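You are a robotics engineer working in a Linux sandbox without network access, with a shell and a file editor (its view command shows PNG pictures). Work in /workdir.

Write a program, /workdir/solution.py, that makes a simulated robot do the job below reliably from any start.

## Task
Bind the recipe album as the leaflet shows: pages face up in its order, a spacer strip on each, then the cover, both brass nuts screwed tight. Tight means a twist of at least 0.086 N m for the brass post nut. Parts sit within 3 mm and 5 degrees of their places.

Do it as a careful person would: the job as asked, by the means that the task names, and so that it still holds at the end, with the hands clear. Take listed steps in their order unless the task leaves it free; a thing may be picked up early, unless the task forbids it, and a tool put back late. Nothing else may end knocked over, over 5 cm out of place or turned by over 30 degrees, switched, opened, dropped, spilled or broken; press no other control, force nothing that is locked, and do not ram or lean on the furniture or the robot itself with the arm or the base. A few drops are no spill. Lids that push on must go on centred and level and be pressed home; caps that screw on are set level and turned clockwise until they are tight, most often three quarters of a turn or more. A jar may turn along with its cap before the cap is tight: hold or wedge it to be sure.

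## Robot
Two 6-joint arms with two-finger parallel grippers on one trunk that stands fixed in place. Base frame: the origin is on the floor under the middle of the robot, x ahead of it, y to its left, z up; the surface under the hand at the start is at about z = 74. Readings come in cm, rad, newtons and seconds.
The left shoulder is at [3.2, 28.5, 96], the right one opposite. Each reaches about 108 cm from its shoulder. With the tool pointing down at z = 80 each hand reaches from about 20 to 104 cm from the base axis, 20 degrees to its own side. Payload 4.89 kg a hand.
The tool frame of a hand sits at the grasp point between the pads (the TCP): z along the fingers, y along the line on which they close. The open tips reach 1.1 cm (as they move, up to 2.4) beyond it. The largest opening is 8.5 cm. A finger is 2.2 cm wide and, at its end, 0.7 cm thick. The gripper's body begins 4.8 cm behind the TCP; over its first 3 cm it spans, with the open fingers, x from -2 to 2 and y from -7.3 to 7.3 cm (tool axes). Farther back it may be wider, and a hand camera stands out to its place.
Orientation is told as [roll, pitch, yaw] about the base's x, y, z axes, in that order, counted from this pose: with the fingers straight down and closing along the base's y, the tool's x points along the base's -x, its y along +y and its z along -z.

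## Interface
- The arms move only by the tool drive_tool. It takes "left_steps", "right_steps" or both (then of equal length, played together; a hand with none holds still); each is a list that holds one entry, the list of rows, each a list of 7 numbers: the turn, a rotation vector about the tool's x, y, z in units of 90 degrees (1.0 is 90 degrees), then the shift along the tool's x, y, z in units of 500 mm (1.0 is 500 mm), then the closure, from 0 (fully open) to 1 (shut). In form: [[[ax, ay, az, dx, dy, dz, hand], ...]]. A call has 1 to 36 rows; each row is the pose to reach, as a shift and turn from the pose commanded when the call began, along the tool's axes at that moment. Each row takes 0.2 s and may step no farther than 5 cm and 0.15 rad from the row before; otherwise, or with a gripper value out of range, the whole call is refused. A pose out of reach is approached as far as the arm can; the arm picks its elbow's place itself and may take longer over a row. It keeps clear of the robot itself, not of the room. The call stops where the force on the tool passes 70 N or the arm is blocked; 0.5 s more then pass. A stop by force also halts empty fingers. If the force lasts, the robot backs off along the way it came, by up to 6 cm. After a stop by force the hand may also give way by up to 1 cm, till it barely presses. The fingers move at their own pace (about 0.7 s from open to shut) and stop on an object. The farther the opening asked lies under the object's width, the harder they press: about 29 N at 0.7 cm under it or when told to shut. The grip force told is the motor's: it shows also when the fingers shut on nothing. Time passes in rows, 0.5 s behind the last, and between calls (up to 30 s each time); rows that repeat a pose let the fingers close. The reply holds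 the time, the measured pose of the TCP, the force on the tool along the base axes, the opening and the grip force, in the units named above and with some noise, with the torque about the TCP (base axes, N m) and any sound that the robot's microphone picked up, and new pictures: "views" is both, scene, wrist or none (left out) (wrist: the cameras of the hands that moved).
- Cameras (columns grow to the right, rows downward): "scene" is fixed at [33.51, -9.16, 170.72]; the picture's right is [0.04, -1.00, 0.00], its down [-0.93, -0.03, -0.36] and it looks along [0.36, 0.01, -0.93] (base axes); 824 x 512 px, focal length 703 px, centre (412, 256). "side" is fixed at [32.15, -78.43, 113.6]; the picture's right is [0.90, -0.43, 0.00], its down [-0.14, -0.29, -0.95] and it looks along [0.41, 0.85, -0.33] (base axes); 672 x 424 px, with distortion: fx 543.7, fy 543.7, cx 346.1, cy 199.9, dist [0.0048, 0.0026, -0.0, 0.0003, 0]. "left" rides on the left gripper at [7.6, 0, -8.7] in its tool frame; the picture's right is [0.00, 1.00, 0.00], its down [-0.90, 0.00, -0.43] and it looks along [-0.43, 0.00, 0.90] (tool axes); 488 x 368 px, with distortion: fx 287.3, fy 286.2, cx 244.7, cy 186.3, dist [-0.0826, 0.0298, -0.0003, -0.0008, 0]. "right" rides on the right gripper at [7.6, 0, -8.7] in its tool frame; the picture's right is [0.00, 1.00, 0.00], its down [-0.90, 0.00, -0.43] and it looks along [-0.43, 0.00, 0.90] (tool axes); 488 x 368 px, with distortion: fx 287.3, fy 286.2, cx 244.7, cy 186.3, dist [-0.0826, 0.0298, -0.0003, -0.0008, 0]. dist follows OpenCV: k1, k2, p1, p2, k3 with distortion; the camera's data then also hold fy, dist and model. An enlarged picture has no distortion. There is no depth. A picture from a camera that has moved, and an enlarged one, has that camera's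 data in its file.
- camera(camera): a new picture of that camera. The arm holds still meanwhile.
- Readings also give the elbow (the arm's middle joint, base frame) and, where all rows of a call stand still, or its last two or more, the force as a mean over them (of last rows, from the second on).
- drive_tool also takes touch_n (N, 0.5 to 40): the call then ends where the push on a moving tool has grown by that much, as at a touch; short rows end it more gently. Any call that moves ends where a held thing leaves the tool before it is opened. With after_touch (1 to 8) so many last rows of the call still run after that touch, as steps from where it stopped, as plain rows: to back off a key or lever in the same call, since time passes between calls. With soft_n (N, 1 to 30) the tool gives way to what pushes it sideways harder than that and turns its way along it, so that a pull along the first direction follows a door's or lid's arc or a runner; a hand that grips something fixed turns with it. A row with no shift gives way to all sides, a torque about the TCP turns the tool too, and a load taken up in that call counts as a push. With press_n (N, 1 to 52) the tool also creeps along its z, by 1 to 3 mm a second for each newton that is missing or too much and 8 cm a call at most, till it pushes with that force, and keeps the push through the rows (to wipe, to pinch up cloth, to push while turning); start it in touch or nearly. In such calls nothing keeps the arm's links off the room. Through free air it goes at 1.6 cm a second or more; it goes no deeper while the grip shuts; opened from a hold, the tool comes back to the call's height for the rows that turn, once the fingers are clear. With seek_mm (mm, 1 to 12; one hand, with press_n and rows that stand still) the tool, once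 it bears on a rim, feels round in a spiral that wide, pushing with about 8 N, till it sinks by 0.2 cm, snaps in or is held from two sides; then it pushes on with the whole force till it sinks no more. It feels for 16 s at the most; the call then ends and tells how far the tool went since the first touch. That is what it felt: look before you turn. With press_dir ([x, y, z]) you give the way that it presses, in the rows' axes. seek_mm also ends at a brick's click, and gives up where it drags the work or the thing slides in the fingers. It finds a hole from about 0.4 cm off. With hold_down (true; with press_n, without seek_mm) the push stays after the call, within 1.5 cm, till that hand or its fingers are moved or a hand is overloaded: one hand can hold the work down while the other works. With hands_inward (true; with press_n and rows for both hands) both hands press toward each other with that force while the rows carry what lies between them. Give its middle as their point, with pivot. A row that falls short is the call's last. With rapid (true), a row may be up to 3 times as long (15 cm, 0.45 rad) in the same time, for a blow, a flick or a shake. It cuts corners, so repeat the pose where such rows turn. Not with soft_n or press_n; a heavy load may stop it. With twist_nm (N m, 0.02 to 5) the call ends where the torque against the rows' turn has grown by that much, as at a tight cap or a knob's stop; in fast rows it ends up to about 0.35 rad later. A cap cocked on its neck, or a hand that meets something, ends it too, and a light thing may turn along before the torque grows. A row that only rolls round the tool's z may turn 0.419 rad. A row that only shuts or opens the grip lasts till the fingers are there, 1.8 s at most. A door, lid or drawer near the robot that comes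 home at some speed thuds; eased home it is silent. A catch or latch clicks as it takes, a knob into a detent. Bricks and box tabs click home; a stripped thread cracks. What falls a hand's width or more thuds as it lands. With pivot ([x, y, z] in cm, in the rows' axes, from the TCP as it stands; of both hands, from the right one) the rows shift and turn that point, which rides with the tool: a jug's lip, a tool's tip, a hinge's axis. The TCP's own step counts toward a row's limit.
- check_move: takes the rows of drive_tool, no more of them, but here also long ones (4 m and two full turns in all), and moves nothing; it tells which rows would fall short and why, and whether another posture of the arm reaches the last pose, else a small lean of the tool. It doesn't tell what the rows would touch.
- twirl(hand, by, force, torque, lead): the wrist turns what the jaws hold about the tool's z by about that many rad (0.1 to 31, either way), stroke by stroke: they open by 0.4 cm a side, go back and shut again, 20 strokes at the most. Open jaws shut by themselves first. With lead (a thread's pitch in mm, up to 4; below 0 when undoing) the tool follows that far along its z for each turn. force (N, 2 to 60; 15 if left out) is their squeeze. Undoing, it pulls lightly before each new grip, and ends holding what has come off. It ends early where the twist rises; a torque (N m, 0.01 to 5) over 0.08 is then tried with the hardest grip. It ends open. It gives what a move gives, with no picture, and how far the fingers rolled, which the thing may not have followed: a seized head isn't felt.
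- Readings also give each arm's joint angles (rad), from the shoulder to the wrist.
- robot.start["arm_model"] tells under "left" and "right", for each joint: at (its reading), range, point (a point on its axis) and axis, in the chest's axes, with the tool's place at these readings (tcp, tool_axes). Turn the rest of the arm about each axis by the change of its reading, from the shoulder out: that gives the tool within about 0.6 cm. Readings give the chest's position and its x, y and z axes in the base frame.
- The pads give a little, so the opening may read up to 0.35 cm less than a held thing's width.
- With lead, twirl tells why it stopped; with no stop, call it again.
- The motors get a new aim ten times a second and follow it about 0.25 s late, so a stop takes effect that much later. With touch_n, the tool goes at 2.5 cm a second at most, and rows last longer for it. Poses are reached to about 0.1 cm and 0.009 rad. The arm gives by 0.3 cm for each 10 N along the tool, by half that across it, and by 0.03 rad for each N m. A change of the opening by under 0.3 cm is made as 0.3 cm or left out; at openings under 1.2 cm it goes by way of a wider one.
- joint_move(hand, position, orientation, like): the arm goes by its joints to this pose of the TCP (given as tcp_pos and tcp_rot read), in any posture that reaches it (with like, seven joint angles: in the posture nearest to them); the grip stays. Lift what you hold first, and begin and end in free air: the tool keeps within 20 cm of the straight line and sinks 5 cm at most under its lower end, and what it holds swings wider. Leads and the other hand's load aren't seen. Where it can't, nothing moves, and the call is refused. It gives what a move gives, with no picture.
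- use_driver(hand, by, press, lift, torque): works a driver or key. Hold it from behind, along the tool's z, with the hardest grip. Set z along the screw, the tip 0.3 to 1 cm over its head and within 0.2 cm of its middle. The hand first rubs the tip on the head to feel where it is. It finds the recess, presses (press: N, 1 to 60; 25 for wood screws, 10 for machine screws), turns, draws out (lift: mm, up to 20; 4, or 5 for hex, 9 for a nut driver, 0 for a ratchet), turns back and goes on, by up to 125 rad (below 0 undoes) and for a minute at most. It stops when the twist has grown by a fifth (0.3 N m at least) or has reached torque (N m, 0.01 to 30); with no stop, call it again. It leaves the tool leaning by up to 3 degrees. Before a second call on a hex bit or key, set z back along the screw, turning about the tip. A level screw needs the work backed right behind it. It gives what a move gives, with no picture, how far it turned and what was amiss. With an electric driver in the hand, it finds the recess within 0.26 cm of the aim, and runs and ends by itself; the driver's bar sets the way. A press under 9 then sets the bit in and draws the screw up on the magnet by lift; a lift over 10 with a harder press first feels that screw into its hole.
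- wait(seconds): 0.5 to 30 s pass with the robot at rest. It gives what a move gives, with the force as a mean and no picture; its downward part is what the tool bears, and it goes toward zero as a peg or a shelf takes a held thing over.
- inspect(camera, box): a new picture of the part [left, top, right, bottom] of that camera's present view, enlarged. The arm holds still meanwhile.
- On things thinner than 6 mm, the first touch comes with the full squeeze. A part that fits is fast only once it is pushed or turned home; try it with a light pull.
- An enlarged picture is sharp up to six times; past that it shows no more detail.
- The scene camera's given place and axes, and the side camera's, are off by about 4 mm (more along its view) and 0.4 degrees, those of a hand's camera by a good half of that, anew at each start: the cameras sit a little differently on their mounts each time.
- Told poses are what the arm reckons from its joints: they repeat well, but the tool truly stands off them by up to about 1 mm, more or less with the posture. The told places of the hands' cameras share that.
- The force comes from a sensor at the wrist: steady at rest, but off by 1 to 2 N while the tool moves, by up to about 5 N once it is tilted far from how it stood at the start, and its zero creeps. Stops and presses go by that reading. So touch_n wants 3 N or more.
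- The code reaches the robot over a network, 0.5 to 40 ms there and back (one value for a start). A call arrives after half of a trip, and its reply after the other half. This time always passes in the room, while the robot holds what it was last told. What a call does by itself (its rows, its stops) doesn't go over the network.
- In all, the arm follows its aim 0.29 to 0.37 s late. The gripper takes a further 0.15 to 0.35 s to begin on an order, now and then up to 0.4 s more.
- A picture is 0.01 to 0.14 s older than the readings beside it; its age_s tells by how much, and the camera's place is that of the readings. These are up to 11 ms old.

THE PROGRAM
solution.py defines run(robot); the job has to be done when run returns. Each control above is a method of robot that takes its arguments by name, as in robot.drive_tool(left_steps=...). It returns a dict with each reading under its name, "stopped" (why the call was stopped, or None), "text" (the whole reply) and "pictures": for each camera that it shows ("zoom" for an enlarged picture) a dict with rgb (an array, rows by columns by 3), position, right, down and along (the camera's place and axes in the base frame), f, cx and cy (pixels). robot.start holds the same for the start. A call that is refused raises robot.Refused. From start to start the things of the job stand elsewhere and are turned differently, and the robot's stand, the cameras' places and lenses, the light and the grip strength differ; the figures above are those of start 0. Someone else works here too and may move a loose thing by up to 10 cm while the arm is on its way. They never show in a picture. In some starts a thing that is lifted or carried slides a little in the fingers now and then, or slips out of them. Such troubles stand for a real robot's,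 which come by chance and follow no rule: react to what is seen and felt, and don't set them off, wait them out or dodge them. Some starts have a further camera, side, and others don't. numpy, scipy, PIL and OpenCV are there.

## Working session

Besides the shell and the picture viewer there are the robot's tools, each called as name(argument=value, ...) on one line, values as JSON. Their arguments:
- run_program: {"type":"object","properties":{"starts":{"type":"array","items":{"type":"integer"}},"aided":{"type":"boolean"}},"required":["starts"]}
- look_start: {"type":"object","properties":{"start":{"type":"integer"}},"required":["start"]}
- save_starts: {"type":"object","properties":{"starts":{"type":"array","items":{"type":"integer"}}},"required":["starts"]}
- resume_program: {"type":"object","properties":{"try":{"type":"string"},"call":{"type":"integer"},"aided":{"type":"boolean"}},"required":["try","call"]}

Start 0 reads:
clock: 0.0
left_tcp_pos: [52.89, 18.6, 105.01]
left_tcp_rot: [0.0, 0.002, 0.002]
left_contact_force: [0.0, 0.0, 0.0]
left_wrist_torque: [0.0, 0.0, 0.0]
left_opening: 8.5
left_grasp_force: 0.0
left_joint angles: [0.204, 0.061, 0.0, 1.745, 1.806, 1.571, 0.206]
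left_elbow: [8.4, 40.81, 138.39]
right_tcp_pos: [61.87, -33.83, 109.36]
right_tcp_rot: [0.0, 0.0, 0.002]
right_contact_force: [0.0, 0.0, 0.0]
right_wrist_torque: [0.0, 0.0, 0.0]
right_opening: 8.5
right_grasp_force: 0.0
right_joint angles: [-0.096, 0.14, 0.0, 1.548, 1.688, 1.571, -0.096]
right_elbow: [11.91, -41.9, 138.09]
chest position: [0.01, 0.01, 96.0]
chest axes: [[1.0, 0.0004, 0.0], [-0.0004, 1.0, 0.0], [0.0, 0.0, 1.0]]
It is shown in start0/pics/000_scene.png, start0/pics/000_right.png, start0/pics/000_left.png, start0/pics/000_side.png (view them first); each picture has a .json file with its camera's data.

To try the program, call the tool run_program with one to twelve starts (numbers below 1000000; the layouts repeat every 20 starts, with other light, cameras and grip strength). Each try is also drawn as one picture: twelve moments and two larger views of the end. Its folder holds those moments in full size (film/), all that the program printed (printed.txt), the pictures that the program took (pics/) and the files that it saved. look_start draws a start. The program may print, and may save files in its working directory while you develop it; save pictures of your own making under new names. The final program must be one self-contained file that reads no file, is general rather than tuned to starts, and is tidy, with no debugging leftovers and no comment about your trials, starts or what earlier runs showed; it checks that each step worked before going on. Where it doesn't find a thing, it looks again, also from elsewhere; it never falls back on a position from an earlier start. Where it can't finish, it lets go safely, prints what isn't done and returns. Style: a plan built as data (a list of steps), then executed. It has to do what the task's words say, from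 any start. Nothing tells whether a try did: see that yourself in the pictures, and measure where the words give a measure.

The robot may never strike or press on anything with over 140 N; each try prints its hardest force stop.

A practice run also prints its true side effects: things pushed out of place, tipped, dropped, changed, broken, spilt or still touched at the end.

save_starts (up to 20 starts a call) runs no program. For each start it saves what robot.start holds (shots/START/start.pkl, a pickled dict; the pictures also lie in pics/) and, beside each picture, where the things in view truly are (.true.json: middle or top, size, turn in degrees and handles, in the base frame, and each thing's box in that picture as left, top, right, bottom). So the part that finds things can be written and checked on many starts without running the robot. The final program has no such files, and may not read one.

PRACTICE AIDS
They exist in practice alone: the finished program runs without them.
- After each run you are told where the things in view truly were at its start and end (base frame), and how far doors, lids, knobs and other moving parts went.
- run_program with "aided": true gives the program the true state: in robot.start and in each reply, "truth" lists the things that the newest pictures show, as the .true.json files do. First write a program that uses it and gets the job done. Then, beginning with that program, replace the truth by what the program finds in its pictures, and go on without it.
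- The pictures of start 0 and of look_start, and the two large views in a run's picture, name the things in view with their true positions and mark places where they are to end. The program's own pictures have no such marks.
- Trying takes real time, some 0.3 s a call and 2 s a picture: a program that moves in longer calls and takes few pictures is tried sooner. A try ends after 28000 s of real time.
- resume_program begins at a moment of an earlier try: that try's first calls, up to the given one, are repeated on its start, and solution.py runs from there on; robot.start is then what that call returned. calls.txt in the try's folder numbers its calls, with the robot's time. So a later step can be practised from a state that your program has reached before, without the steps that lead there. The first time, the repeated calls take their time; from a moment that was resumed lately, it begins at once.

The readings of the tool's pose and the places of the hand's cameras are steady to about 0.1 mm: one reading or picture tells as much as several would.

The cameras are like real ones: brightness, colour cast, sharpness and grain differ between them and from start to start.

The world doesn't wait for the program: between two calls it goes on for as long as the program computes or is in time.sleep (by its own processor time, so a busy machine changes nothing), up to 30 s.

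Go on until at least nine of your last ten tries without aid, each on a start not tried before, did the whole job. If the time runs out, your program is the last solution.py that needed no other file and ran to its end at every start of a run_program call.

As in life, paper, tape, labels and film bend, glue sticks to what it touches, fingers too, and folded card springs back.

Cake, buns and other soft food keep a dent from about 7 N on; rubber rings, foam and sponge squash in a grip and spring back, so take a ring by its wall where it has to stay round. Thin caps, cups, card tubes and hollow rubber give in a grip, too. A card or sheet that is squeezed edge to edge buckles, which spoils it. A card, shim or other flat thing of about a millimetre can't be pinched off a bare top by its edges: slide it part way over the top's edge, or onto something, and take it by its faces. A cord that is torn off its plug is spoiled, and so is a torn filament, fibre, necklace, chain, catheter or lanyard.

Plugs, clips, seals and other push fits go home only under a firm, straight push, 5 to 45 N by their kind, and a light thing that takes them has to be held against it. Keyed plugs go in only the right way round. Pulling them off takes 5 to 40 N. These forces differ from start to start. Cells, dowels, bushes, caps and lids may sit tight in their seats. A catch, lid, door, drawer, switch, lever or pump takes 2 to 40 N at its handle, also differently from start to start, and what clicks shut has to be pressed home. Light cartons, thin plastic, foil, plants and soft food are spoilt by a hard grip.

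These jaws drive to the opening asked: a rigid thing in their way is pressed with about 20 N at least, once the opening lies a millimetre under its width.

```bash
cd /workdir; ls -laR . | head -50; cat start0/pics/*.json; nproc; free -g; python3 -c "import cv2, scipy, numpy; print(cv2.__version__, scipy.__version__, numpy.__version__)"
```

```text
.:
total 16
drwxr-xr-x  4 agent agent 4096 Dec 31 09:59 .
drwxr-xr-x 22 root  root  4096 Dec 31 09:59 ..
drwxr-xr-x  2 agent agent 4096 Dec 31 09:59 pics
drwxr-xr-x  3 agent agent 4096 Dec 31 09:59 start0

./pics:
total 8
drwxr-xr-x 2 agent agent 4096 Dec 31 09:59 .
drwxr-xr-x 4 agent agent 4096 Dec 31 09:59 ..

./start0:
total 12
drwxr-xr-x 3 agent agent 4096 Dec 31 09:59 .
drwxr-xr-x 4 agent agent 4096 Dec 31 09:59 ..
drwxr-xr-x 2 agent agent 4096 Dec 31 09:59 pics

./start0/pics:
total 1332
drwxr-xr-x 2 agent agent   4096 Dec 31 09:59 .
drwxr-xr-x 3 agent agent   4096 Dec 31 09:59 ..
-rw-r--r-- 1 agent agent    271 Jan  1  1970 000_left.json
-rw-r--r-- 1 agent agent 239743 Jan  1  1970 000_left.png
-rw-r--r-- 1 agent agent    270 Jan  1  1970 000_right.json
-rw-r--r-- 1 agent agent 211039 Jan  1  1970 000_right.png
-rw-r--r-- 1 agent agent    195 Jan  1  1970 000_scene.json
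-rw-r--r-- 1 agent agent 475471 Jan  1  1970 000_scene.png
-rw-r--r-- 1 agent agent    268 Jan  1  1970 000_side.json
-rw-r--r-- 1 agent agent 403052 Jan  1  1970 000_side.png
{"position": [45.34, 18.6, 113.81], "right": [0.0007, 1.0, 0.0014], "down": [0.9037, -0.0013, 0.4281], "along": [0.4281, 0.001, -0.9037], "f": 287.3, "cx": 244.7, "cy": 186.3, "fy": 286.2, "dist": [-0.0826, 0.0298, -0.0003, -0.0008, 0], "model": "radial", "age_s": 0.108}{"position": [54.31, -33.77, 118.15], "right": [0.0005, 1.0, 0.0012], "down": [0.903, -0.0009, 0.4296], "along": [0.4296, 0.0009, -0.903], "f": 287.3, "cx": 244.7, "cy": 186.3, "fy": 286.2, "dist": [-0.0826, 0.0298, -0.0003, -0.0008, 0], "model": "radial", "age_s": 0.1}{"position": [33.51, -9.16, 170.72], "right": [0.0354, -0.9994, 0.0], "down": [-0.9315, -0.033, -0.3623], "along": [0.3621, 0.0128, -0.9321], "f": 703.4, "cx": 412.0, "cy": 256.0, "age_s": 0.102}{"position": [32.15, -78.43, 113.6], "right": [0.9016, -0.4326, 0.0], "down": [-0.141, -0.2939, -0.9454], "along": [0.409, 0.8523, -0.3259], "f": 543.7, "cx": 346.1, "cy": 199.9, "fy": 543.7, "dist": [0.0048, 0.0026, -0.0, 0.0003, 0], "model": "radial", "age_s": 0.08}2
               total        used        free      shared  buff/cache   available
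Mem:               3           0           3           0           0           3
Swap:              0           0           0
4.12.0 1.16.1 2.3.5
```

View /workdir/start0/pics/000_scene.png

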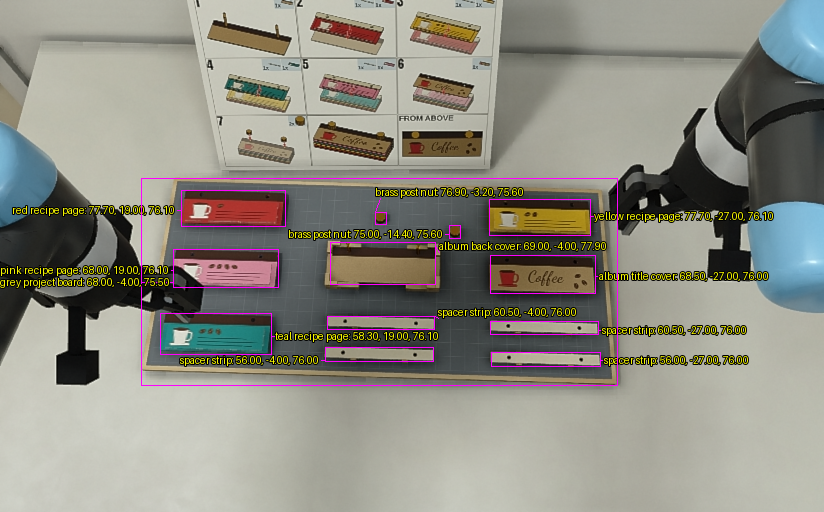

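View /workdir/start0/pics/000_right.png

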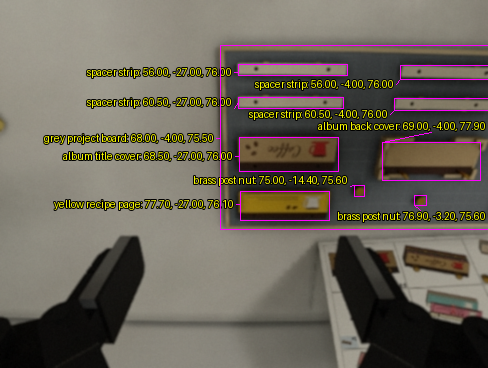

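View /workdir/start0/pics/000_left.png

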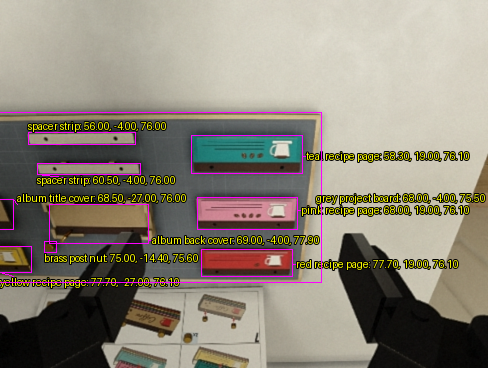

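View /workdir/start0/pics/000_side.png

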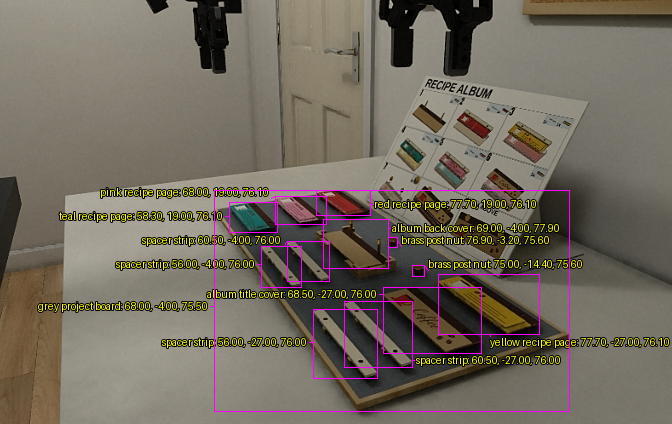

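save_starts(starts=[0,1,2,3,4,5,6,7,8,9,10,11,12,13,14,15,16,17,18,19])

```text
shots/0: start.pkl, pics/000_scene.true.json, pics/000_right.true.json, pics/000_left.true.json, pics/000_side.true.json
shots/1: start.pkl, pics/000_scene.true.json, pics/000_right.true.json, pics/000_left.true.json, pics/000_side.true.json
shots/2: start.pkl, pics/000_scene.true.json, pics/000_right.true.json, pics/000_left.true.json, pics/000_side.true.json
shots/3: start.pkl, pics/000_scene.true.json, pics/000_right.true.json, pics/000_left.true.json, pics/000_side.true.json
shots/4: start.pkl, pics/000_scene.true.json, pics/000_right.true.json, pics/000_left.true.json, pics/000_side.true.json
shots/5: start.pkl, pics/000_scene.true.json, pics/000_right.true.json, pics/000_left.true.json, pics/000_side.true.json
shots/6: start.pkl, pics/000_scene.true.json, pics/000_right.true.json, pics/000_left.true.json, pics/000_side.true.json
shots/7: start.pkl, pics/000_scene.true.json, pics/000_right.true.json, pics/000_left.true.json, pics/000_side.true.json
shots/8: start.pkl, pics/000_scene.true.json, pics/000_right.true.json, pics/000_left.true.json, pics/000_side.true.json
shots/9: start.pkl, pics/000_scene.true.json, pics/000_right.true.json, pics/000_left.true.json, pics/000_side.true.json
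shots/10: start.pkl, pics/000_scene.true.json, pics/000_right.true.json, pics/000_left.true.json, pics/000_side.true.json
shots/11: start.pkl, pics/000_scene.true.json, pics/000_right.true.json, pics/000_left.true.json, pics/000_side.true.json
shots/12: start.pkl, pics/000_scene.true.json, pics/000_right.true.json, pics/000_left.true.json, pics/000_side.true.json
shots/13: start.pkl, pics/000_scene.true.json, pics/000_right.true.json, pics/000_left.true.json, pics/000_side.true.json
shots/14: start.pkl, pics/000_scene.true.json, pics/000_right.true.json, pics/000_left.true.json, pics/000_side.true.json
shots/15: start.pkl, pics/000_scene.true.json, pics/000_right.true.json, pics/000_left.true.json, pics/000_side.true.json
shots/16: start.pkl, pics/000_scene.true.json, pics/000_right.true.json, pics/000_left.true.json, pics/000_side.true.json
shots/17: start.pkl, pics/000_scene.true.json, pics/000_right.true.json, pics/000_left.true.json, pics/000_side.true.json
shots/18: start.pkl, pics/000_scene.true.json, pics/000_right.true.json, pics/000_left.true.json, pics/000_side.true.json
shots/19: start.pkl, pics/000_scene.true.json, pics/000_right.true.json, pics/000_left.true.json, pics/000_side.true.json
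```

```bash
cd /workdir; ls shots/0 shots/0/pics; cat shots/0/pics/000_scene.true.json; python3 -c "
import pickle
d=pickle.load(open('shots/0/start.pkl','rb'))
for k,v in d.items():
    if k=='pictures':
        for c,p in v.items(): print(c,{a:(b if a!='rgb' else b.shape) for a,b in p.items()})
    else: print(k,v)
"
```

```text
shots/0:
pics
start.pkl

shots/0/pics:
000_left.json
000_left.png
000_left.true.json
000_right.json
000_right.png
000_right.true.json
000_scene.json
000_scene.png
000_scene.true.json
000_side.json
000_side.png
000_side.true.json
{"time_s": 0.0, "things": [{"name": "red recipe page", "centre": [77.7, 19.0, 76.1], "size": [15.0, 5.4, 0.5], "yaw": -90.0, "tilt": 0, "foot_top_z": [75.9, 76.4], "box": [181, 190, 285, 226]}, {"name": "spacer strip", "centre": [60.5, -4.0, 76.0], "size": [15.0, 1.4, 0.3], "yaw": -90.0, "tilt": 0, "foot_top_z": [75.9, 76.2], "box": [327, 316, 434, 329]}, {"name": "yellow recipe page", "centre": [77.7, -27.0, 76.1], "size": [15.0, 5.4, 0.5], "yaw": -90.0, "tilt": 0, "foot_top_z": [75.9, 76.4], "box": [489, 199, 590, 235]}, {"name": "spacer strip", "centre": [56.0, -4.0, 76.0], "size": [15.0, 1.4, 0.3], "yaw": -90.0, "tilt": 0, "foot_top_z": [75.9, 76.2], "box": [325, 347, 433, 361]}, {"name": "teal recipe page", "centre": [58.3, 19.0, 76.1], "size": [15.0, 5.4, 0.5], "yaw": -90.0, "tilt": 0, "foot_top_z": [75.9, 76.4], "box": [160, 313, 271, 354]}, {"name": "spacer strip", "centre": [60.5, -27.0, 76.0], "size": [15.0, 1.4, 0.3], "yaw": -90.0, "tilt": 0, "foot_top_z": [75.9, 76.2], "box": [490, 321, 598, 334]}, {"name": "pink recipe page", "centre": [68.0, 19.0, 76.1], "size": [15.0, 5.4, 0.5], "yaw": -90.0, "tilt": 0, "foot_top_z": [75.9, 76.4], "box": [173, 249, 278, 287]}, {"name": "spacer strip", "centre": [56.0, -27.0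, 76.0], "size": [15.0, 1.4, 0.3], "yaw": -90.0, "tilt": 0, "foot_top_z": [75.9, 76.2], "box": [491, 352, 600, 366]}, {"name": "album title cover", "centre": [68.5, -27.0, 76.0], "size": [15.0, 5.4, 0.2], "yaw": -90.0, "tilt": 0, "foot_top_z": [75.9, 76.1], "box": [490, 255, 595, 293]}, {"name": "brass post nut", "centre": [75.0, -14.4, 75.6], "size": [1.6, 1.6, 1.1], "yaw": 31.0, "tilt": 0, "foot_top_z": [75.1, 76.2], "box": [449, 225, 460, 238]}, {"name": "brass post nut", "centre": [76.9, -3.2, 75.6], "size": [1.6, 1.6, 1.1], "yaw": 61.0, "tilt": 0, "foot_top_z": [75.1, 76.2], "box": [375, 212, 386, 224]}, {"name": "album back cover", "centre": [69.0, -4.0, 77.9], "size": [15.0, 5.4, 3.3], "yaw": -90.0, "tilt": 0, "foot_top_z": [76.3, 79.6], "box": [330, 242, 435, 284]}, {"name": "grey project board", "centre": [68.0, -4.0, 75.5], "size": [66.0, 30.0, 3.0], "yaw": -90.0, "tilt": 0, "foot_top_z": [74.0, 77.0], "box": [141, 178, 617, 385]}]}stopped None
text clock: 0.0
left_tcp_pos: [52.89, 18.6, 105.01]
left_tcp_rot: [0.0, 0.002, 0.002]
left_contact_force: [0.0, 0.0, 0.0]
left_wrist_torque: [0.0, 0.0, 0.0]
left_opening: 8.5
left_grasp_force: 0.0
left_joint angles: [0.204, 0.061, 0.0, 1.745, 1.806, 1.571, 0.206]
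left_elbow: [8.4, 40.81, 138.39]
right_tcp_pos: [61.87, -33.83, 109.36]
right_tcp_rot: [0.0, 0.0, 0.002]
right_contact_force: [0.0, 0.0, 0.0]
right_wrist_torque: [0.0, 0.0, 0.0]
right_opening: 8.5
right_grasp_force: 0.0
right_joint angles: [-0.096, 0.14, 0.0, 1.548, 1.688, 1.571, -0.096]
right_elbow: [11.91, -41.9, 138.09]
chest position: [0.01, 0.01, 96.0]
chest axes: [[1.0, 0.0004, 0.0], [-0.0004, 1.0, 0.0], [0.0, 0.0, 1.0]]
clock 0.0
left_tcp_pos [52.89, 18.6, 105.01]
left_tcp_rot [0.0, 0.002, 0.002]
left_contact_force [0.0, 0.0, 0.0]
left_wrist_torque [0.0, 0.0, 0.0]
left_opening 8.5
left_grasp_force 0.0
left_joint angles [0.204, 0.061, 0.0, 1.745, 1.806, 1.571, 0.206]
left_elbow [8.4, 40.81, 138.39]
right_tcp_pos [61.87, -33.83, 109.36]
right_tcp_rot [0.0, 0.0, 0.002]
right_contact_force [0.0, 0.0, 0.0]
right_wrist_torque [0.0, 0.0, 0.0]
right_opening 8.5
right_grasp_force 0.0
right_joint angles [-0.096, 0.14, 0.0, 1.548, 1.688, 1.571, -0.096]
right_elbow [11.91, -41.9, 138.09]
chest position [0.01, 0.01, 96.0]
chest axes [[1.0, 0.0004, 0.0], [-0.0004, 1.0, 0.0], [0.0, 0.0, 1.0]]
scene {'position': array([ 33.51,  -9.16, 170.72]), 'right': array([ 0.0354, -0.9994,  0.    ]), 'down': array([-0.9315, -0.033 , -0.3623]), 'along': array([ 0.3621,  0.0128, -0.9321]), 'f': 703.4, 'cx': 412.0, 'cy': 256.0, 'age_s': 0.102, 'rgb': (512, 824, 3)}
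right {'position': array([ 54.31, -33.77, 118.15]), 'right': array([5.0e-04, 1.0e+00, 1.2e-03]), 'down': array([ 9.030e-01, -9.000e-04,  4.296e-01]), 'along': array([ 4.296e-01,  9.000e-04, -9.030e-01]), 'f': 287.3, 'cx': 244.7, 'cy': 186.3, 'fy': 286.2, 'dist': array([-0.0826,  0.0298, -0.0003, -0.0008,  0.    ]), 'model': 'radial', 'age_s': 0.1, 'rgb': (368, 488, 3)}
left {'position': array([ 45.34,  18.6 , 113.81]), 'right': array([7.0e-04, 1.0e+00, 1.4e-03]), 'down': array([ 0.9037, -0.0013,  0.4281]), 'along': array([ 0.4281,  0.001 , -0.9037]), 'f': 287.3, 'cx': 244.7, 'cy': 186.3, 'fy': 286.2, 'dist': array([-0.0826,  0.0298, -0.0003, -0.0008,  0.    ]), 'model': 'radial', 'age_s': 0.108, 'rgb': (368, 488, 3)}
side {'position': array([ 32.15, -78.43, 113.6 ]), 'right': array([ 0.9016, -0.4326,  0.    ]), 'down': array([-0.141 , -0.2939, -0.9454]), 'along': array([ 0.409 ,  0.8523, -0.3259]), 'f': 543.7, 'cx': 346.1, 'cy': 199.9, 'fy': 543.7, 'dist': array([ 0.0048,  0.0026, -0.    ,  0.0003,  0.    ]), 'model': 'radial', 'age_s': 0.08, 'rgb': (424, 672, 3)}
arm_model {'left': {'at': [0.20473, 0.06109, 0.0, 1.74603, 1.80589, 1.57062, 0.20543], 'range': [[-2.96706, 2.96706], [-1.65806, 1.95477], [0.0, 0.0], [0.03491, 2.86234], [-1.15192, 4.76475], [-2.96706, 2.96706], [-3.05433, 3.05433]], 'point': [[6.0, 42.0, 0.0], [3.19, 28.49, 0.0], [3.19, 28.49, 0.0], [8.4, 40.79, 42.42], [45.71, 33.04, 33.25], [43.13, 20.6, 33.25], [52.91, 18.57, 23.24]], 'axis': [[0.0, 0.0, -1.0], [0.2033, 0.9791, 0.0], [0.0, 0.0, 0.0], [0.2033, 0.9791, 0.0], [-0.2033, -0.9791, 0.0], [0.9791, -0.2033, -0.001], [0.001, -0.0001, 1.0]], 'slides': [False, False, False, False, False, False, False], 'tcp': [52.9, 18.57, 9.03], 'tool_axes': [[-1.0, -0.0007, 0.001], [-0.0007, 1.0, 0.0001], [-0.001, 0.0001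, -1.0]]}, 'right': {'at': [-0.09512, 0.13893, 0.0, 1.54776, 1.68738, 1.57045, -0.09617], 'range': [[-2.96706, 2.96706], [-1.65806, 1.95477], [0.0, 0.0], [0.03491, 2.86234], [-1.15192, 4.76475], [-2.96706, 2.96706], [-3.05433, 3.05433]], 'point': [[6.0, -42.0, 0.0], [7.31, -28.26, 0.0], [7.31, -28.26, 0.0], [11.93, -41.86, 42.09], [50.69, -45.56, 37.56], [51.89, -32.92, 37.56], [61.86, -33.87, 27.56]], 'axis': [[0.0, 0.0, 1.0], [0.095, 0.9955, 0.0], [0.0, 0.0, 0.0], [0.095, 0.9955, 0.0], [-0.095, -0.9955, 0.0], [-0.9955, 0.095, -0.0007], [0.0007, 0.0002, -1.0]], 'slides': [False, False, False, False, False, False, False], 'tcp': [61.87, -33.87, 13.36], 'tool_axes': [[-1.0, -0.0009, -0.0007], [-0.0009, 1.0, 0.0002], [0.0007, 0.0002, -1.0]]}}
```

```bash
cd /workdir; mkdir -p dev; cat > dev/summ.py <<'E'
import json,pickle,numpy as np,cv2
for s in range(20):
    d=pickle.load(open(f'shots/{s}/start.pkl','rb'))
    t={}
    th=[]
    for c in ['scene','left','right','side']:
        try: j=json.load(open(f'shots/{s}/pics/000_{c}.true.json'))
        except: continue
        for x in j['things']:
            k=(x['name'],tuple(x['centre']))
            if k not in t: t[k]=1; th.append(x)
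    print('== start',s,list(d['pictures']),d['left_tcp_pos'],d['right_tcp_pos'],d['pictures']['scene']['position'],d['pictures']['scene']['rgb'].shape,d['pictures']['scene']['f'],d['pictures']['left']['rgb'].shape,d['pictures']['left']['f'], d['chest position'])
    for x in th: print('   ',x['name'],x['centre'],x['size'],x['yaw'],x['tilt'],x['foot_top_z'])
E
python3 dev/summ.py | head -150
```

```text
== start 0 ['scene', 'right', 'left', 'side'] [52.89, 18.6, 105.01] [61.87, -33.83, 109.36] [ 33.51  -9.16 170.72] (512, 824, 3) 703.4 (368, 488, 3) 287.3 [0.01, 0.01, 96.0]
    red recipe page [77.7, 19.0, 76.1] [15.0, 5.4, 0.5] -90.0 0 [75.9, 76.4]
    spacer strip [60.5, -4.0, 76.0] [15.0, 1.4, 0.3] -90.0 0 [75.9, 76.2]
    yellow recipe page [77.7, -27.0, 76.1] [15.0, 5.4, 0.5] -90.0 0 [75.9, 76.4]
    spacer strip [56.0, -4.0, 76.0] [15.0, 1.4, 0.3] -90.0 0 [75.9, 76.2]
    teal recipe page [58.3, 19.0, 76.1] [15.0, 5.4, 0.5] -90.0 0 [75.9, 76.4]
    spacer strip [60.5, -27.0, 76.0] [15.0, 1.4, 0.3] -90.0 0 [75.9, 76.2]
    pink recipe page [68.0, 19.0, 76.1] [15.0, 5.4, 0.5] -90.0 0 [75.9, 76.4]
    spacer strip [56.0, -27.0, 76.0] [15.0, 1.4, 0.3] -90.0 0 [75.9, 76.2]
    album title cover [68.5, -27.0, 76.0] [15.0, 5.4, 0.2] -90.0 0 [75.9, 76.1]
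    brass post nut [75.0, -14.4, 75.6] [1.6, 1.6, 1.1] 31.0 0 [75.1, 76.2]
    brass post nut [76.9, -3.2, 75.6] [1.6, 1.6, 1.1] 61.0 0 [75.1, 76.2]
    album back cover [69.0, -4.0, 77.9] [15.0, 5.4, 3.3] -90.0 0 [76.3, 79.6]
    grey project board [68.0, -4.0, 75.5] [66.0, 30.0, 3.0] -90.0 0 [74.0, 77.0]
== start 1 ['scene', 'right', 'left', 'side'] [56.11, 29.4, 110.34] [53.84, -15.29, 108.51] [ 36.11   3.55 173.91] (512, 824, 3) 703.4 (368, 488, 3) 287.3 [0.0, 0.01, 96.0]
    red recipe page [72.7, 29.0, 76.1] [15.0, 5.4, 0.5] -90.0 0 [75.9, 76.4]
    spacer strip [55.5, 6.0, 76.0] [15.0, 1.4, 0.3] -90.0 0 [75.9, 76.2]
    yellow recipe page [72.7, -17.0, 76.1] [15.0, 5.4, 0.5] -90.0 0 [75.9, 76.4]
    spacer strip [51.0, 6.0, 76.0] [15.0, 1.4, 0.3] -90.0 0 [75.9, 76.2]
    teal recipe page [53.3, 29.0, 76.1] [15.0, 5.4, 0.5] -90.0 0 [75.9, 76.4]
    spacer strip [55.5, -17.0, 76.0] [15.0, 1.4, 0.3] -90.0 0 [75.9, 76.2]
    pink recipe page [63.0, 29.0, 76.1] [15.0, 5.4, 0.5] -90.0 0 [75.9, 76.4]
    spacer strip [51.0, -17.0, 76.0] [15.0, 1.4, 0.3] -90.0 0 [75.9, 76.2]
    album title cover [63.5, -17.0, 76.0] [15.0, 5.4, 0.2] -90.0 0 [75.9, 76.1]
    brass post nut [71.1, -6.7, 75.6] [1.6, 1.6, 1.1] -76.0 0 [75.1, 76.2]
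    brass post nut [63.8, -5.1, 75.6] [1.6, 1.6, 1.1] 149.0 0 [75.1, 76.2]
    album back cover [64.0, 6.0, 77.9] [15.0, 5.4, 3.3] -90.0 0 [76.3, 79.6]
    grey project board [63.0, 6.0, 75.5] [66.0, 30.0, 3.0] -90.0 0 [74.0, 77.0]
== start 2 ['scene', 'right', 'left', 'side'] [54.4, 13.52, 109.61] [54.55, -33.14, 102.0] [ 74.28  -7.05 174.7 ] (512, 824, 3) 646.1 (368, 488, 3) 287.3 [-0.01, -0.0, 95.99]
    red recipe page [72.7, 14.0, 76.1] [15.0, 5.4, 0.5] -90.0 0 [75.9, 76.4]
    spacer strip [55.5, -9.0, 76.0] [15.0, 1.4, 0.3] -90.0 0 [75.9, 76.2]
    yellow recipe page [72.7, -32.0, 76.1] [15.0, 5.4, 0.5] -90.0 0 [75.9, 76.4]
    spacer strip [51.0, -9.0, 76.0] [15.0, 1.4, 0.3] -90.0 0 [75.9, 76.2]
    teal recipe page [53.3, 14.0, 76.1] [15.0, 5.4, 0.5] -90.0 0 [75.9, 76.4]
    spacer strip [55.5, -32.0, 76.0] [15.0, 1.4, 0.3] -90.0 0 [75.9, 76.2]
    pink recipe page [63.0, 14.0, 76.1] [15.0, 5.4, 0.5] -90.0 0 [75.9, 76.4]
    spacer strip [51.0, -32.0, 76.0] [15.0, 1.4, 0.3] -90.0 0 [75.9, 76.2]
    album title cover [63.5, -32.0, 76.0] [15.0, 5.4, 0.2] -90.0 0 [75.9, 76.1]
    brass post nut [71.3, 2.0, 75.6] [1.6, 1.6, 1.1] -8.0 0 [75.1, 76.2]
    brass post nut [80.6, 1.7, 74.5] [1.6, 1.6, 1.1] -114.0 180 [74.0, 75.1]
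    album back cover [64.0, -9.0, 77.9] [15.0, 5.4, 3.3] -90.0 0 [76.3, 79.6]
    grey project board [63.0, -9.0, 75.5] [66.0, 30.0, 3.0] -90.0 0 [74.0, 77.0]
== start 3 ['scene', 'right', 'left', 'side'] [49.7, 25.94, 106.83] [50.97, -23.32, 108.32] [ 40.77   3.39 174.77] (512, 824, 3) 703.4 (368, 488, 3) 287.3 [0.0, -0.02, 96.0]
    red recipe page [72.7, 24.0, 76.1] [15.0, 5.4, 0.5] -90.0 0 [75.9, 76.4]
    spacer strip [55.5, 1.0, 76.0] [15.0, 1.4, 0.3] -90.0 0 [75.9, 76.2]
    yellow recipe page [72.7, -22.0, 76.1] [15.0, 5.4, 0.5] -90.0 0 [75.9, 76.4]
    spacer strip [51.0, 1.0, 76.0] [15.0, 1.4, 0.3] -90.0 0 [75.9, 76.2]
    teal recipe page [53.3, 24.0, 76.1] [15.0, 5.4, 0.5] -90.0 0 [75.9, 76.4]
    spacer strip [55.5, -22.0, 76.0] [15.0, 1.4, 0.3] -90.0 0 [75.9, 76.2]
    pink recipe page [63.0, 24.0, 76.1] [15.0, 5.4, 0.5] -90.0 0 [75.9, 76.4]
    spacer strip [51.0, -22.0, 76.0] [15.0, 1.4, 0.3] -90.0 0 [75.9, 76.2]
    album title cover [63.5, -22.0, 76.0] [15.0, 5.4, 0.2] -90.0 0 [75.9, 76.1]
    brass post nut [70.0, 10.0, 75.6] [1.6, 1.6, 1.1] -175.0 0 [75.1, 76.2]
    brass post nut [63.4, -12.1, 75.6] [1.6, 1.6, 1.1] 66.0 0 [75.1, 76.2]
    album back cover [64.0, 1.0, 77.9] [15.0, 5.4, 3.3] -90.0 0 [76.3, 79.6]
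    grey project board [63.0, 1.0, 75.5] [66.0, 30.0, 3.0] -90.0 0 [74.0, 77.0]
== start 4 ['scene', 'right', 'left', 'side'] [58.26, 32.78, 104.84] [62.81, -20.01, 105.15] [ 33.56   7.78 172.16] (512, 824, 3) 697.4 (368, 488, 3) 287.3 [-0.0, -0.0, 95.99]
    red recipe page [72.7, 24.0, 76.1] [15.0, 5.4, 0.5] -90.0 0 [75.9, 76.4]
    spacer strip [55.5, 1.0, 76.0] [15.0, 1.4, 0.3] -90.0 0 [75.9, 76.2]
    yellow recipe page [72.7, -22.0, 76.1] [15.0, 5.4, 0.5] -90.0 0 [75.9, 76.4]
    spacer strip [51.0, 1.0, 76.0] [15.0, 1.4, 0.3] -90.0 0 [75.9, 76.2]
    teal recipe page [53.3, 24.0, 76.1] [15.0, 5.4, 0.5] -90.0 0 [75.9, 76.4]
    spacer strip [55.5, -22.0, 76.0] [15.0, 1.4, 0.3] -90.0 0 [75.9, 76.2]
    pink recipe page [63.0, 24.0, 76.1] [15.0, 5.4, 0.5] -90.0 0 [75.9, 76.4]
    spacer strip [51.0, -22.0, 76.0] [15.0, 1.4, 0.3] -90.0 0 [75.9, 76.2]
    album title cover [63.5, -22.0, 76.0] [15.0, 5.4, 0.2] -90.0 0 [75.9, 76.1]
    brass post nut [63.1, -9.4, 75.6] [1.6, 1.6, 1.1] 180.0 0 [75.1, 76.2]
    brass post nut [79.7, 9.2, 74.8] [1.6, 1.6, 1.1] 93.0 90 [73.6, 75.9]
    album back cover [64.0, 1.0, 77.9] [15.0, 5.4, 3.3] -90.0 0 [76.3, 79.6]
    grey project board [63.0, 1.0, 75.5] [66.0, 30.0, 3.0] -90.0 0 [74.0, 77.0]
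    album leaflet [92.2, 0.3, 87.3] [42.0, 19.3, 26.5] -90.0 0 [74.0, 100.5]
== start 5 ['scene', 'right', 'left', 'side'] [69.24, 37.25, 105.23] [63.37, -20.06, 102.69] [ 40.47  19.64 174.66] (512, 824, 3) 576.3 (368, 488, 3) 287.3 [-0.01, -0.0, 96.01]
    red recipe page [72.7, 24.0, 76.1] [15.0, 5.4, 0.5] -90.0 0 [75.9, 76.4]
    spacer strip [55.5, 1.0, 76.0] [15.0, 1.4, 0.3] -90.0 0 [75.9, 76.2]
    yellow recipe page [72.7, -22.0, 76.1] [15.0, 5.4, 0.5] -90.0 0 [75.9, 76.4]
    spacer strip [51.0, 1.0, 76.0] [15.0, 1.4, 0.3] -90.0 0 [75.9, 76.2]
    teal recipe page [53.3, 24.0, 76.1] [15.0, 5.4, 0.5] -90.0 0 [75.9, 76.4]
    spacer strip [55.5, -22.0, 76.0] [15.0, 1.4, 0.3] -90.0 0 [75.9, 76.2]
    pink recipe page [63.0, 24.0, 76.1] [15.0, 5.4, 0.5] -90.0 0 [75.9, 76.4]
    spacer strip [51.0, -22.0, 76.0] [15.0, 1.4, 0.3] -90.0 0 [75.9, 76.2]
    album title cover [63.5, -22.0, 76.0] [15.0, 5.4, 0.2] -90.0 0 [75.9, 76.1]
    brass post nut [75.5, -6.8, 75.6] [1.6, 1.6, 1.1] -91.0 0 [75.1, 76.2]
    brass post nut [79.7, 0.0, 74.5] [1.6, 1.6, 1.1] -130.0 0 [74.0, 75.1]
    album back cover [64.0, 1.0, 77.9] [15.0, 5.4, 3.3] -90.0 0 [76.3, 79.6]
    grey project board [63.0, 1.0, 75.5] [66.0, 30.0, 3.0] -90.0 0 [74.0, 77.0]
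    album leaflet [92.0, 1.0, 87.3] [42.0, 19.3, 26.5] -90.0 0 [74.0, 100.5]
== start 6 ['scene', 'right', 'left', 'side'] [59.52, 31.83, 106.93] [67.04, -26.7, 104.5] [ 35.29 -14.35 171.99] (512, 824, 3) 577.0 (368, 488, 3) 287.3 [0.0, 0.02, 96.02]
    red recipe page [72.7, 24.0, 76.1] [15.0, 5.4, 0.5] -90.0 0 [75.9, 76.4]
    spacer strip [55.5, 1.0, 76.0] [15.0, 1.4, 0.3] -90.0 0 [75.9, 76.2]
    yellow recipe page [72.7, -22.0, 76.1] [15.0, 5.4, 0.5] -90.0 0 [75.9, 76.4]
    spacer strip [51.0, 1.0, 76.0] [15.0, 1.4, 0.3] -90.0 0 [75.9, 76.2]
    teal recipe page [53.3, 24.0, 76.1] [15.0, 5.4, 0.5] -90.0 0 [75.9, 76.4]
    spacer strip [55.5, -22.0, 76.0] [15.0, 1.4, 0.3] -90.0 0 [75.9, 76.2]
    pink recipe page [63.0, 24.0, 76.1] [15.0, 5.4, 0.5] -90.0 0 [75.9, 76.4]
    spacer strip [51.0, -22.0, 76.0] [15.0, 1.4, 0.3] -90.0 0 [75.9, 76.2]
    album title cover [63.5, -22.0, 76.0] [15.0, 5.4, 0.2] -90.0 0 [75.9, 76.1]
    brass post nut [69.2, 2.7, 75.6] [1.6, 1.6, 1.1] 91.0 0 [75.1, 76.2]
    brass post nut [75.3, -5.6, 75.6] [1.6, 1.6, 1.1] 87.0 0 [75.1, 76.2]
    album back cover [64.0, 1.0, 77.9] [15.0, 5.4, 3.3] -90.0 0 [76.3, 79.6]
    grey project board [63.0, 1.0, 75.5] [66.0, 30.0, 3.0] -90.0 0 [74.0, 77.0]
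    album leaflet [90.6, -0.8, 87.3] [42.0, 19.3, 26.5] -87.0 0 [74.0, 100.5]
== start 7 ['scene', 'right', 'left', 'side'] [66.66, 26.78, 102.35] [57.36, -16.59, 104.83] [ 42.77   1.72 175.19] (512, 824, 3) 703.4 (368, 488, 3) 287.3 [-0.01, -0.01, 95.98]
    red recipe page [72.7, 24.0, 76.1] [15.0, 5.4, 0.5] -90.0 0 [75.9, 76.4]
    spacer strip [55.5, 1.0, 76.0] [15.0, 1.4, 0.3] -90.0 0 [75.9, 76.2]
    yellow recipe page [72.7, -22.0, 76.1] [15.0, 5.4, 0.5] -90.0 0 [75.9, 76.4]
    spacer strip [51.0, 1.0, 76.0] [15.0, 1.4, 0.3] -90.0 0 [75.9, 76.2]
    teal recipe page [53.3, 24.0, 76.1] [15.0, 5.4, 0.5] -90.0 0 [75.9, 76.4]
    spacer strip [55.5, -22.0, 76.0] [15.0, 1.4, 0.3] -90.0 0 [75.9, 76.2]
    pink recipe page [63.0, 24.0, 76.1] [15.0, 5.4, 0.5] -90.0 0 [75.9, 76.4]
    spacer strip [51.0, -22.0, 76.0] [15.0, 1.4, 0.3] -90.0 0 [75.9, 76.2]
    album title cover [63.5, -22.0, 76.0] [15.0, 5.4, 0.2] -90.0 0 [75.9, 76.1]
    brass post nut [60.5, 14.2, 75.6] [1.6, 1.6, 1.1] -87.0 0 [75.1, 76.2]
    brass post nut [75.5, 3.3, 75.6] [1.6, 1.6, 1.1] -14.0 0 [75.1, 76.2]
    album back cover [64.0, 1.0, 77.9] [15.0, 5.4, 3.3] -90.0 0 [76.3, 79.6]
    grey project board [63.0, 1.0, 75.5] [66.0, 30.0, 3.0] -90.0 0 [74.0, 77.0]
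    album leaflet [91.6, -9.5, 87.3] [42.0, 19.3, 26.5] -90.0 0 [74.0, 100.5]
== start 8 ['scene', 'right', 'left', 'side'] [65.87, 39.45, 107.91] [53.86, -15.63, 108.26] [ 47.06  12.02 174.98] (512, 824, 3) 680.3 (368, 488, 3) 287.3 [-0.0, -0.01, 96.0]
    red recipe page [72.7, 34.0, 76.1] [15.0, 5.4, 0.5] -90.0 0 [75.9, 76.4]
    spacer strip [55.5, 11.0, 76.0] [15.0, 1.4, 0.3] -90.0 0 [75.9, 76.2]
    yellow recipe page [72.7, -12.0, 76.1] [15.0, 5.4, 0.5] -90.0 0 [75.9, 76.4]
    spacer strip [51.0, 11.0, 76.0] [15.0, 1.4, 0.3] -90.0 0 [75.9, 76.2]
    teal recipe page [53.3, 34.0, 76.1] [15.0, 5.4, 0.5] -90.0 0 [75.9, 76.4]
    spacer strip [55.5, -12.0, 76.0] [15.0, 1.4, 0.3] -90.0 0 [75.9, 76.2]
    pink recipe page [63.0, 34.0, 76.1] [15.0, 5.4, 0.5] -90.0 0 [75.9, 76.4]
    spacer strip [51.0, -12.0, 76.0] [15.0, 1.4, 0.3] -90.0 0 [75.9, 76.2]
    album title cover [63.5, -12.0, 76.0] [15.0, 5.4, 0.2] -90.0 0 [75.9, 76.1]
    brass post nut [69.6, 22.7, 75.6] [1.6, 1.6, 1.1] 94.0 0 [75.1, 76.2]
    brass post nut [81.1, 8.8, 74.5] [1.6, 1.6, 1.1] 128.0 180 [74.0, 75.1]
    album back cover [64.0, 11.0, 77.9] [15.0, 5.4, 3.3] -90.0 0 [76.3, 79.6]
    grey project board [63.0, 11.0, 75.5] [66.0, 30.0, 3.0] -90.0 0 [74.0, 77.0]
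== start 9 ['scene', 'right', 'left', 'side'] [56.07, 28.53, 103.2] [53.37, -17.1, 109.14] [ 35.39   6.81 173.22] (512, 824, 3) 651.0 (368, 488, 3) 287.3 [-0.0, -0.0, 96.0]
    red recipe page [72.7, 24.0, 76.1] [15.0, 5.4, 0.5] -90.0 0 [75.9, 76.4]
    spacer strip [55.5, 1.0, 76.0] [15.0, 1.4, 0.3] -90.0 0 [75.9, 76.2]
    yellow recipe page [72.7, -22.0, 76.1] [15.0, 5.4, 0.5] -90.0 0 [75.9, 76.4]
    spacer strip [51.0, 1.0, 76.0] [15.0, 1.4, 0.3] -90.0 0 [75.9, 76.2]
    teal recipe page [53.3, 24.0, 76.1] [15.0, 5.4, 0.5] -90.0 0 [75.9, 76.4]
    spacer strip [55.5, -22.0, 76.0] [15.0, 1.4, 0.3] -90.0 0 [75.9, 76.2]
    pink recipe page [63.0, 24.0, 76.1] [15.0, 5.4, 0.5] -90.0 0 [75.9, 76.4]
    spacer strip [51.0, -22.0, 76.0] [15.0, 1.4, 0.3] -90.0 0 [75.9, 76.2]
    album title cover [63.5, -22.0, 76.0] [15.0, 5.4, 0.2] -90.0 0 [75.9, 76.1]
    brass post nut [76.6, 11.5, 75.6] [1.6, 1.6, 1.1] 89.0 0 [75.1, 76.2]
    brass post nut [62.4, 11.8, 75.6] [1.6, 1.6, 1.1] 13.0 0 [75.1, 76.2]
    album back cover [64.0, 1.0, 77.9] [15.0, 5.4, 3.3] -90.0 0 [76.3, 79.6]
    grey project board [63.0, 1.0, 75.5] [66.0, 30.0, 3.0] -90.0 0 [74.0, 77.0]
== start 10 ['scene', 'right', 'left', 'side'] [59.67, 26.82, 107.18] [54.43, -13.31, 110.17] [ 68.35   6.69 176.83] (512, 824, 3) 678.7 (368, 488, 3) 287.3 [0.01, 0.01, 95.99]
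    red recipe page [77.7, 24.0, 76.1] [15.0, 5.4, 0.5] -90.0 0 [75.9, 76.4]
    spacer strip [60.5, 1.0, 76.0] [15.0, 1.4, 0.3] -90.0 0 [75.9, 76.2]
    yellow recipe page [77.7, -22.0, 76.1] [15.0, 5.4, 0.5] -90.0 0 [75.9, 76.4]
    spacer strip [56.0, 1.0, 76.0] [15.0, 1.4, 0.3] -90.0 0 [75.9, 76.2]
    teal recipe page [58.3, 24.0, 76.1] [15.0, 5.4, 0.5] -90.0 0 [75.9, 76.4]
```

```bash
cd /workdir; cat > dev/mont.py <<'E'
import pickle,numpy as np,cv2
for g in range(0,20,4):
    ims=[]
    for s in range(g,g+4):
        d=pickle.load(open(f'shots/{s}/start.pkl','rb'))
        im=d['pictures']['scene']['rgb'][:,:,::-1].copy()
        im=cv2.resize(im,(824,512))
        cv2.putText(im,str(s),(10,30),0,1,(0,0,255),2)
        ims.append(im)
    cv2.imwrite(f'dev/m{g}.png',np.vstack([np.hstack(ims[:2]),np.hstack(ims[2:])]))
E
python3 dev/mont.py
```

```text
(no output)
```

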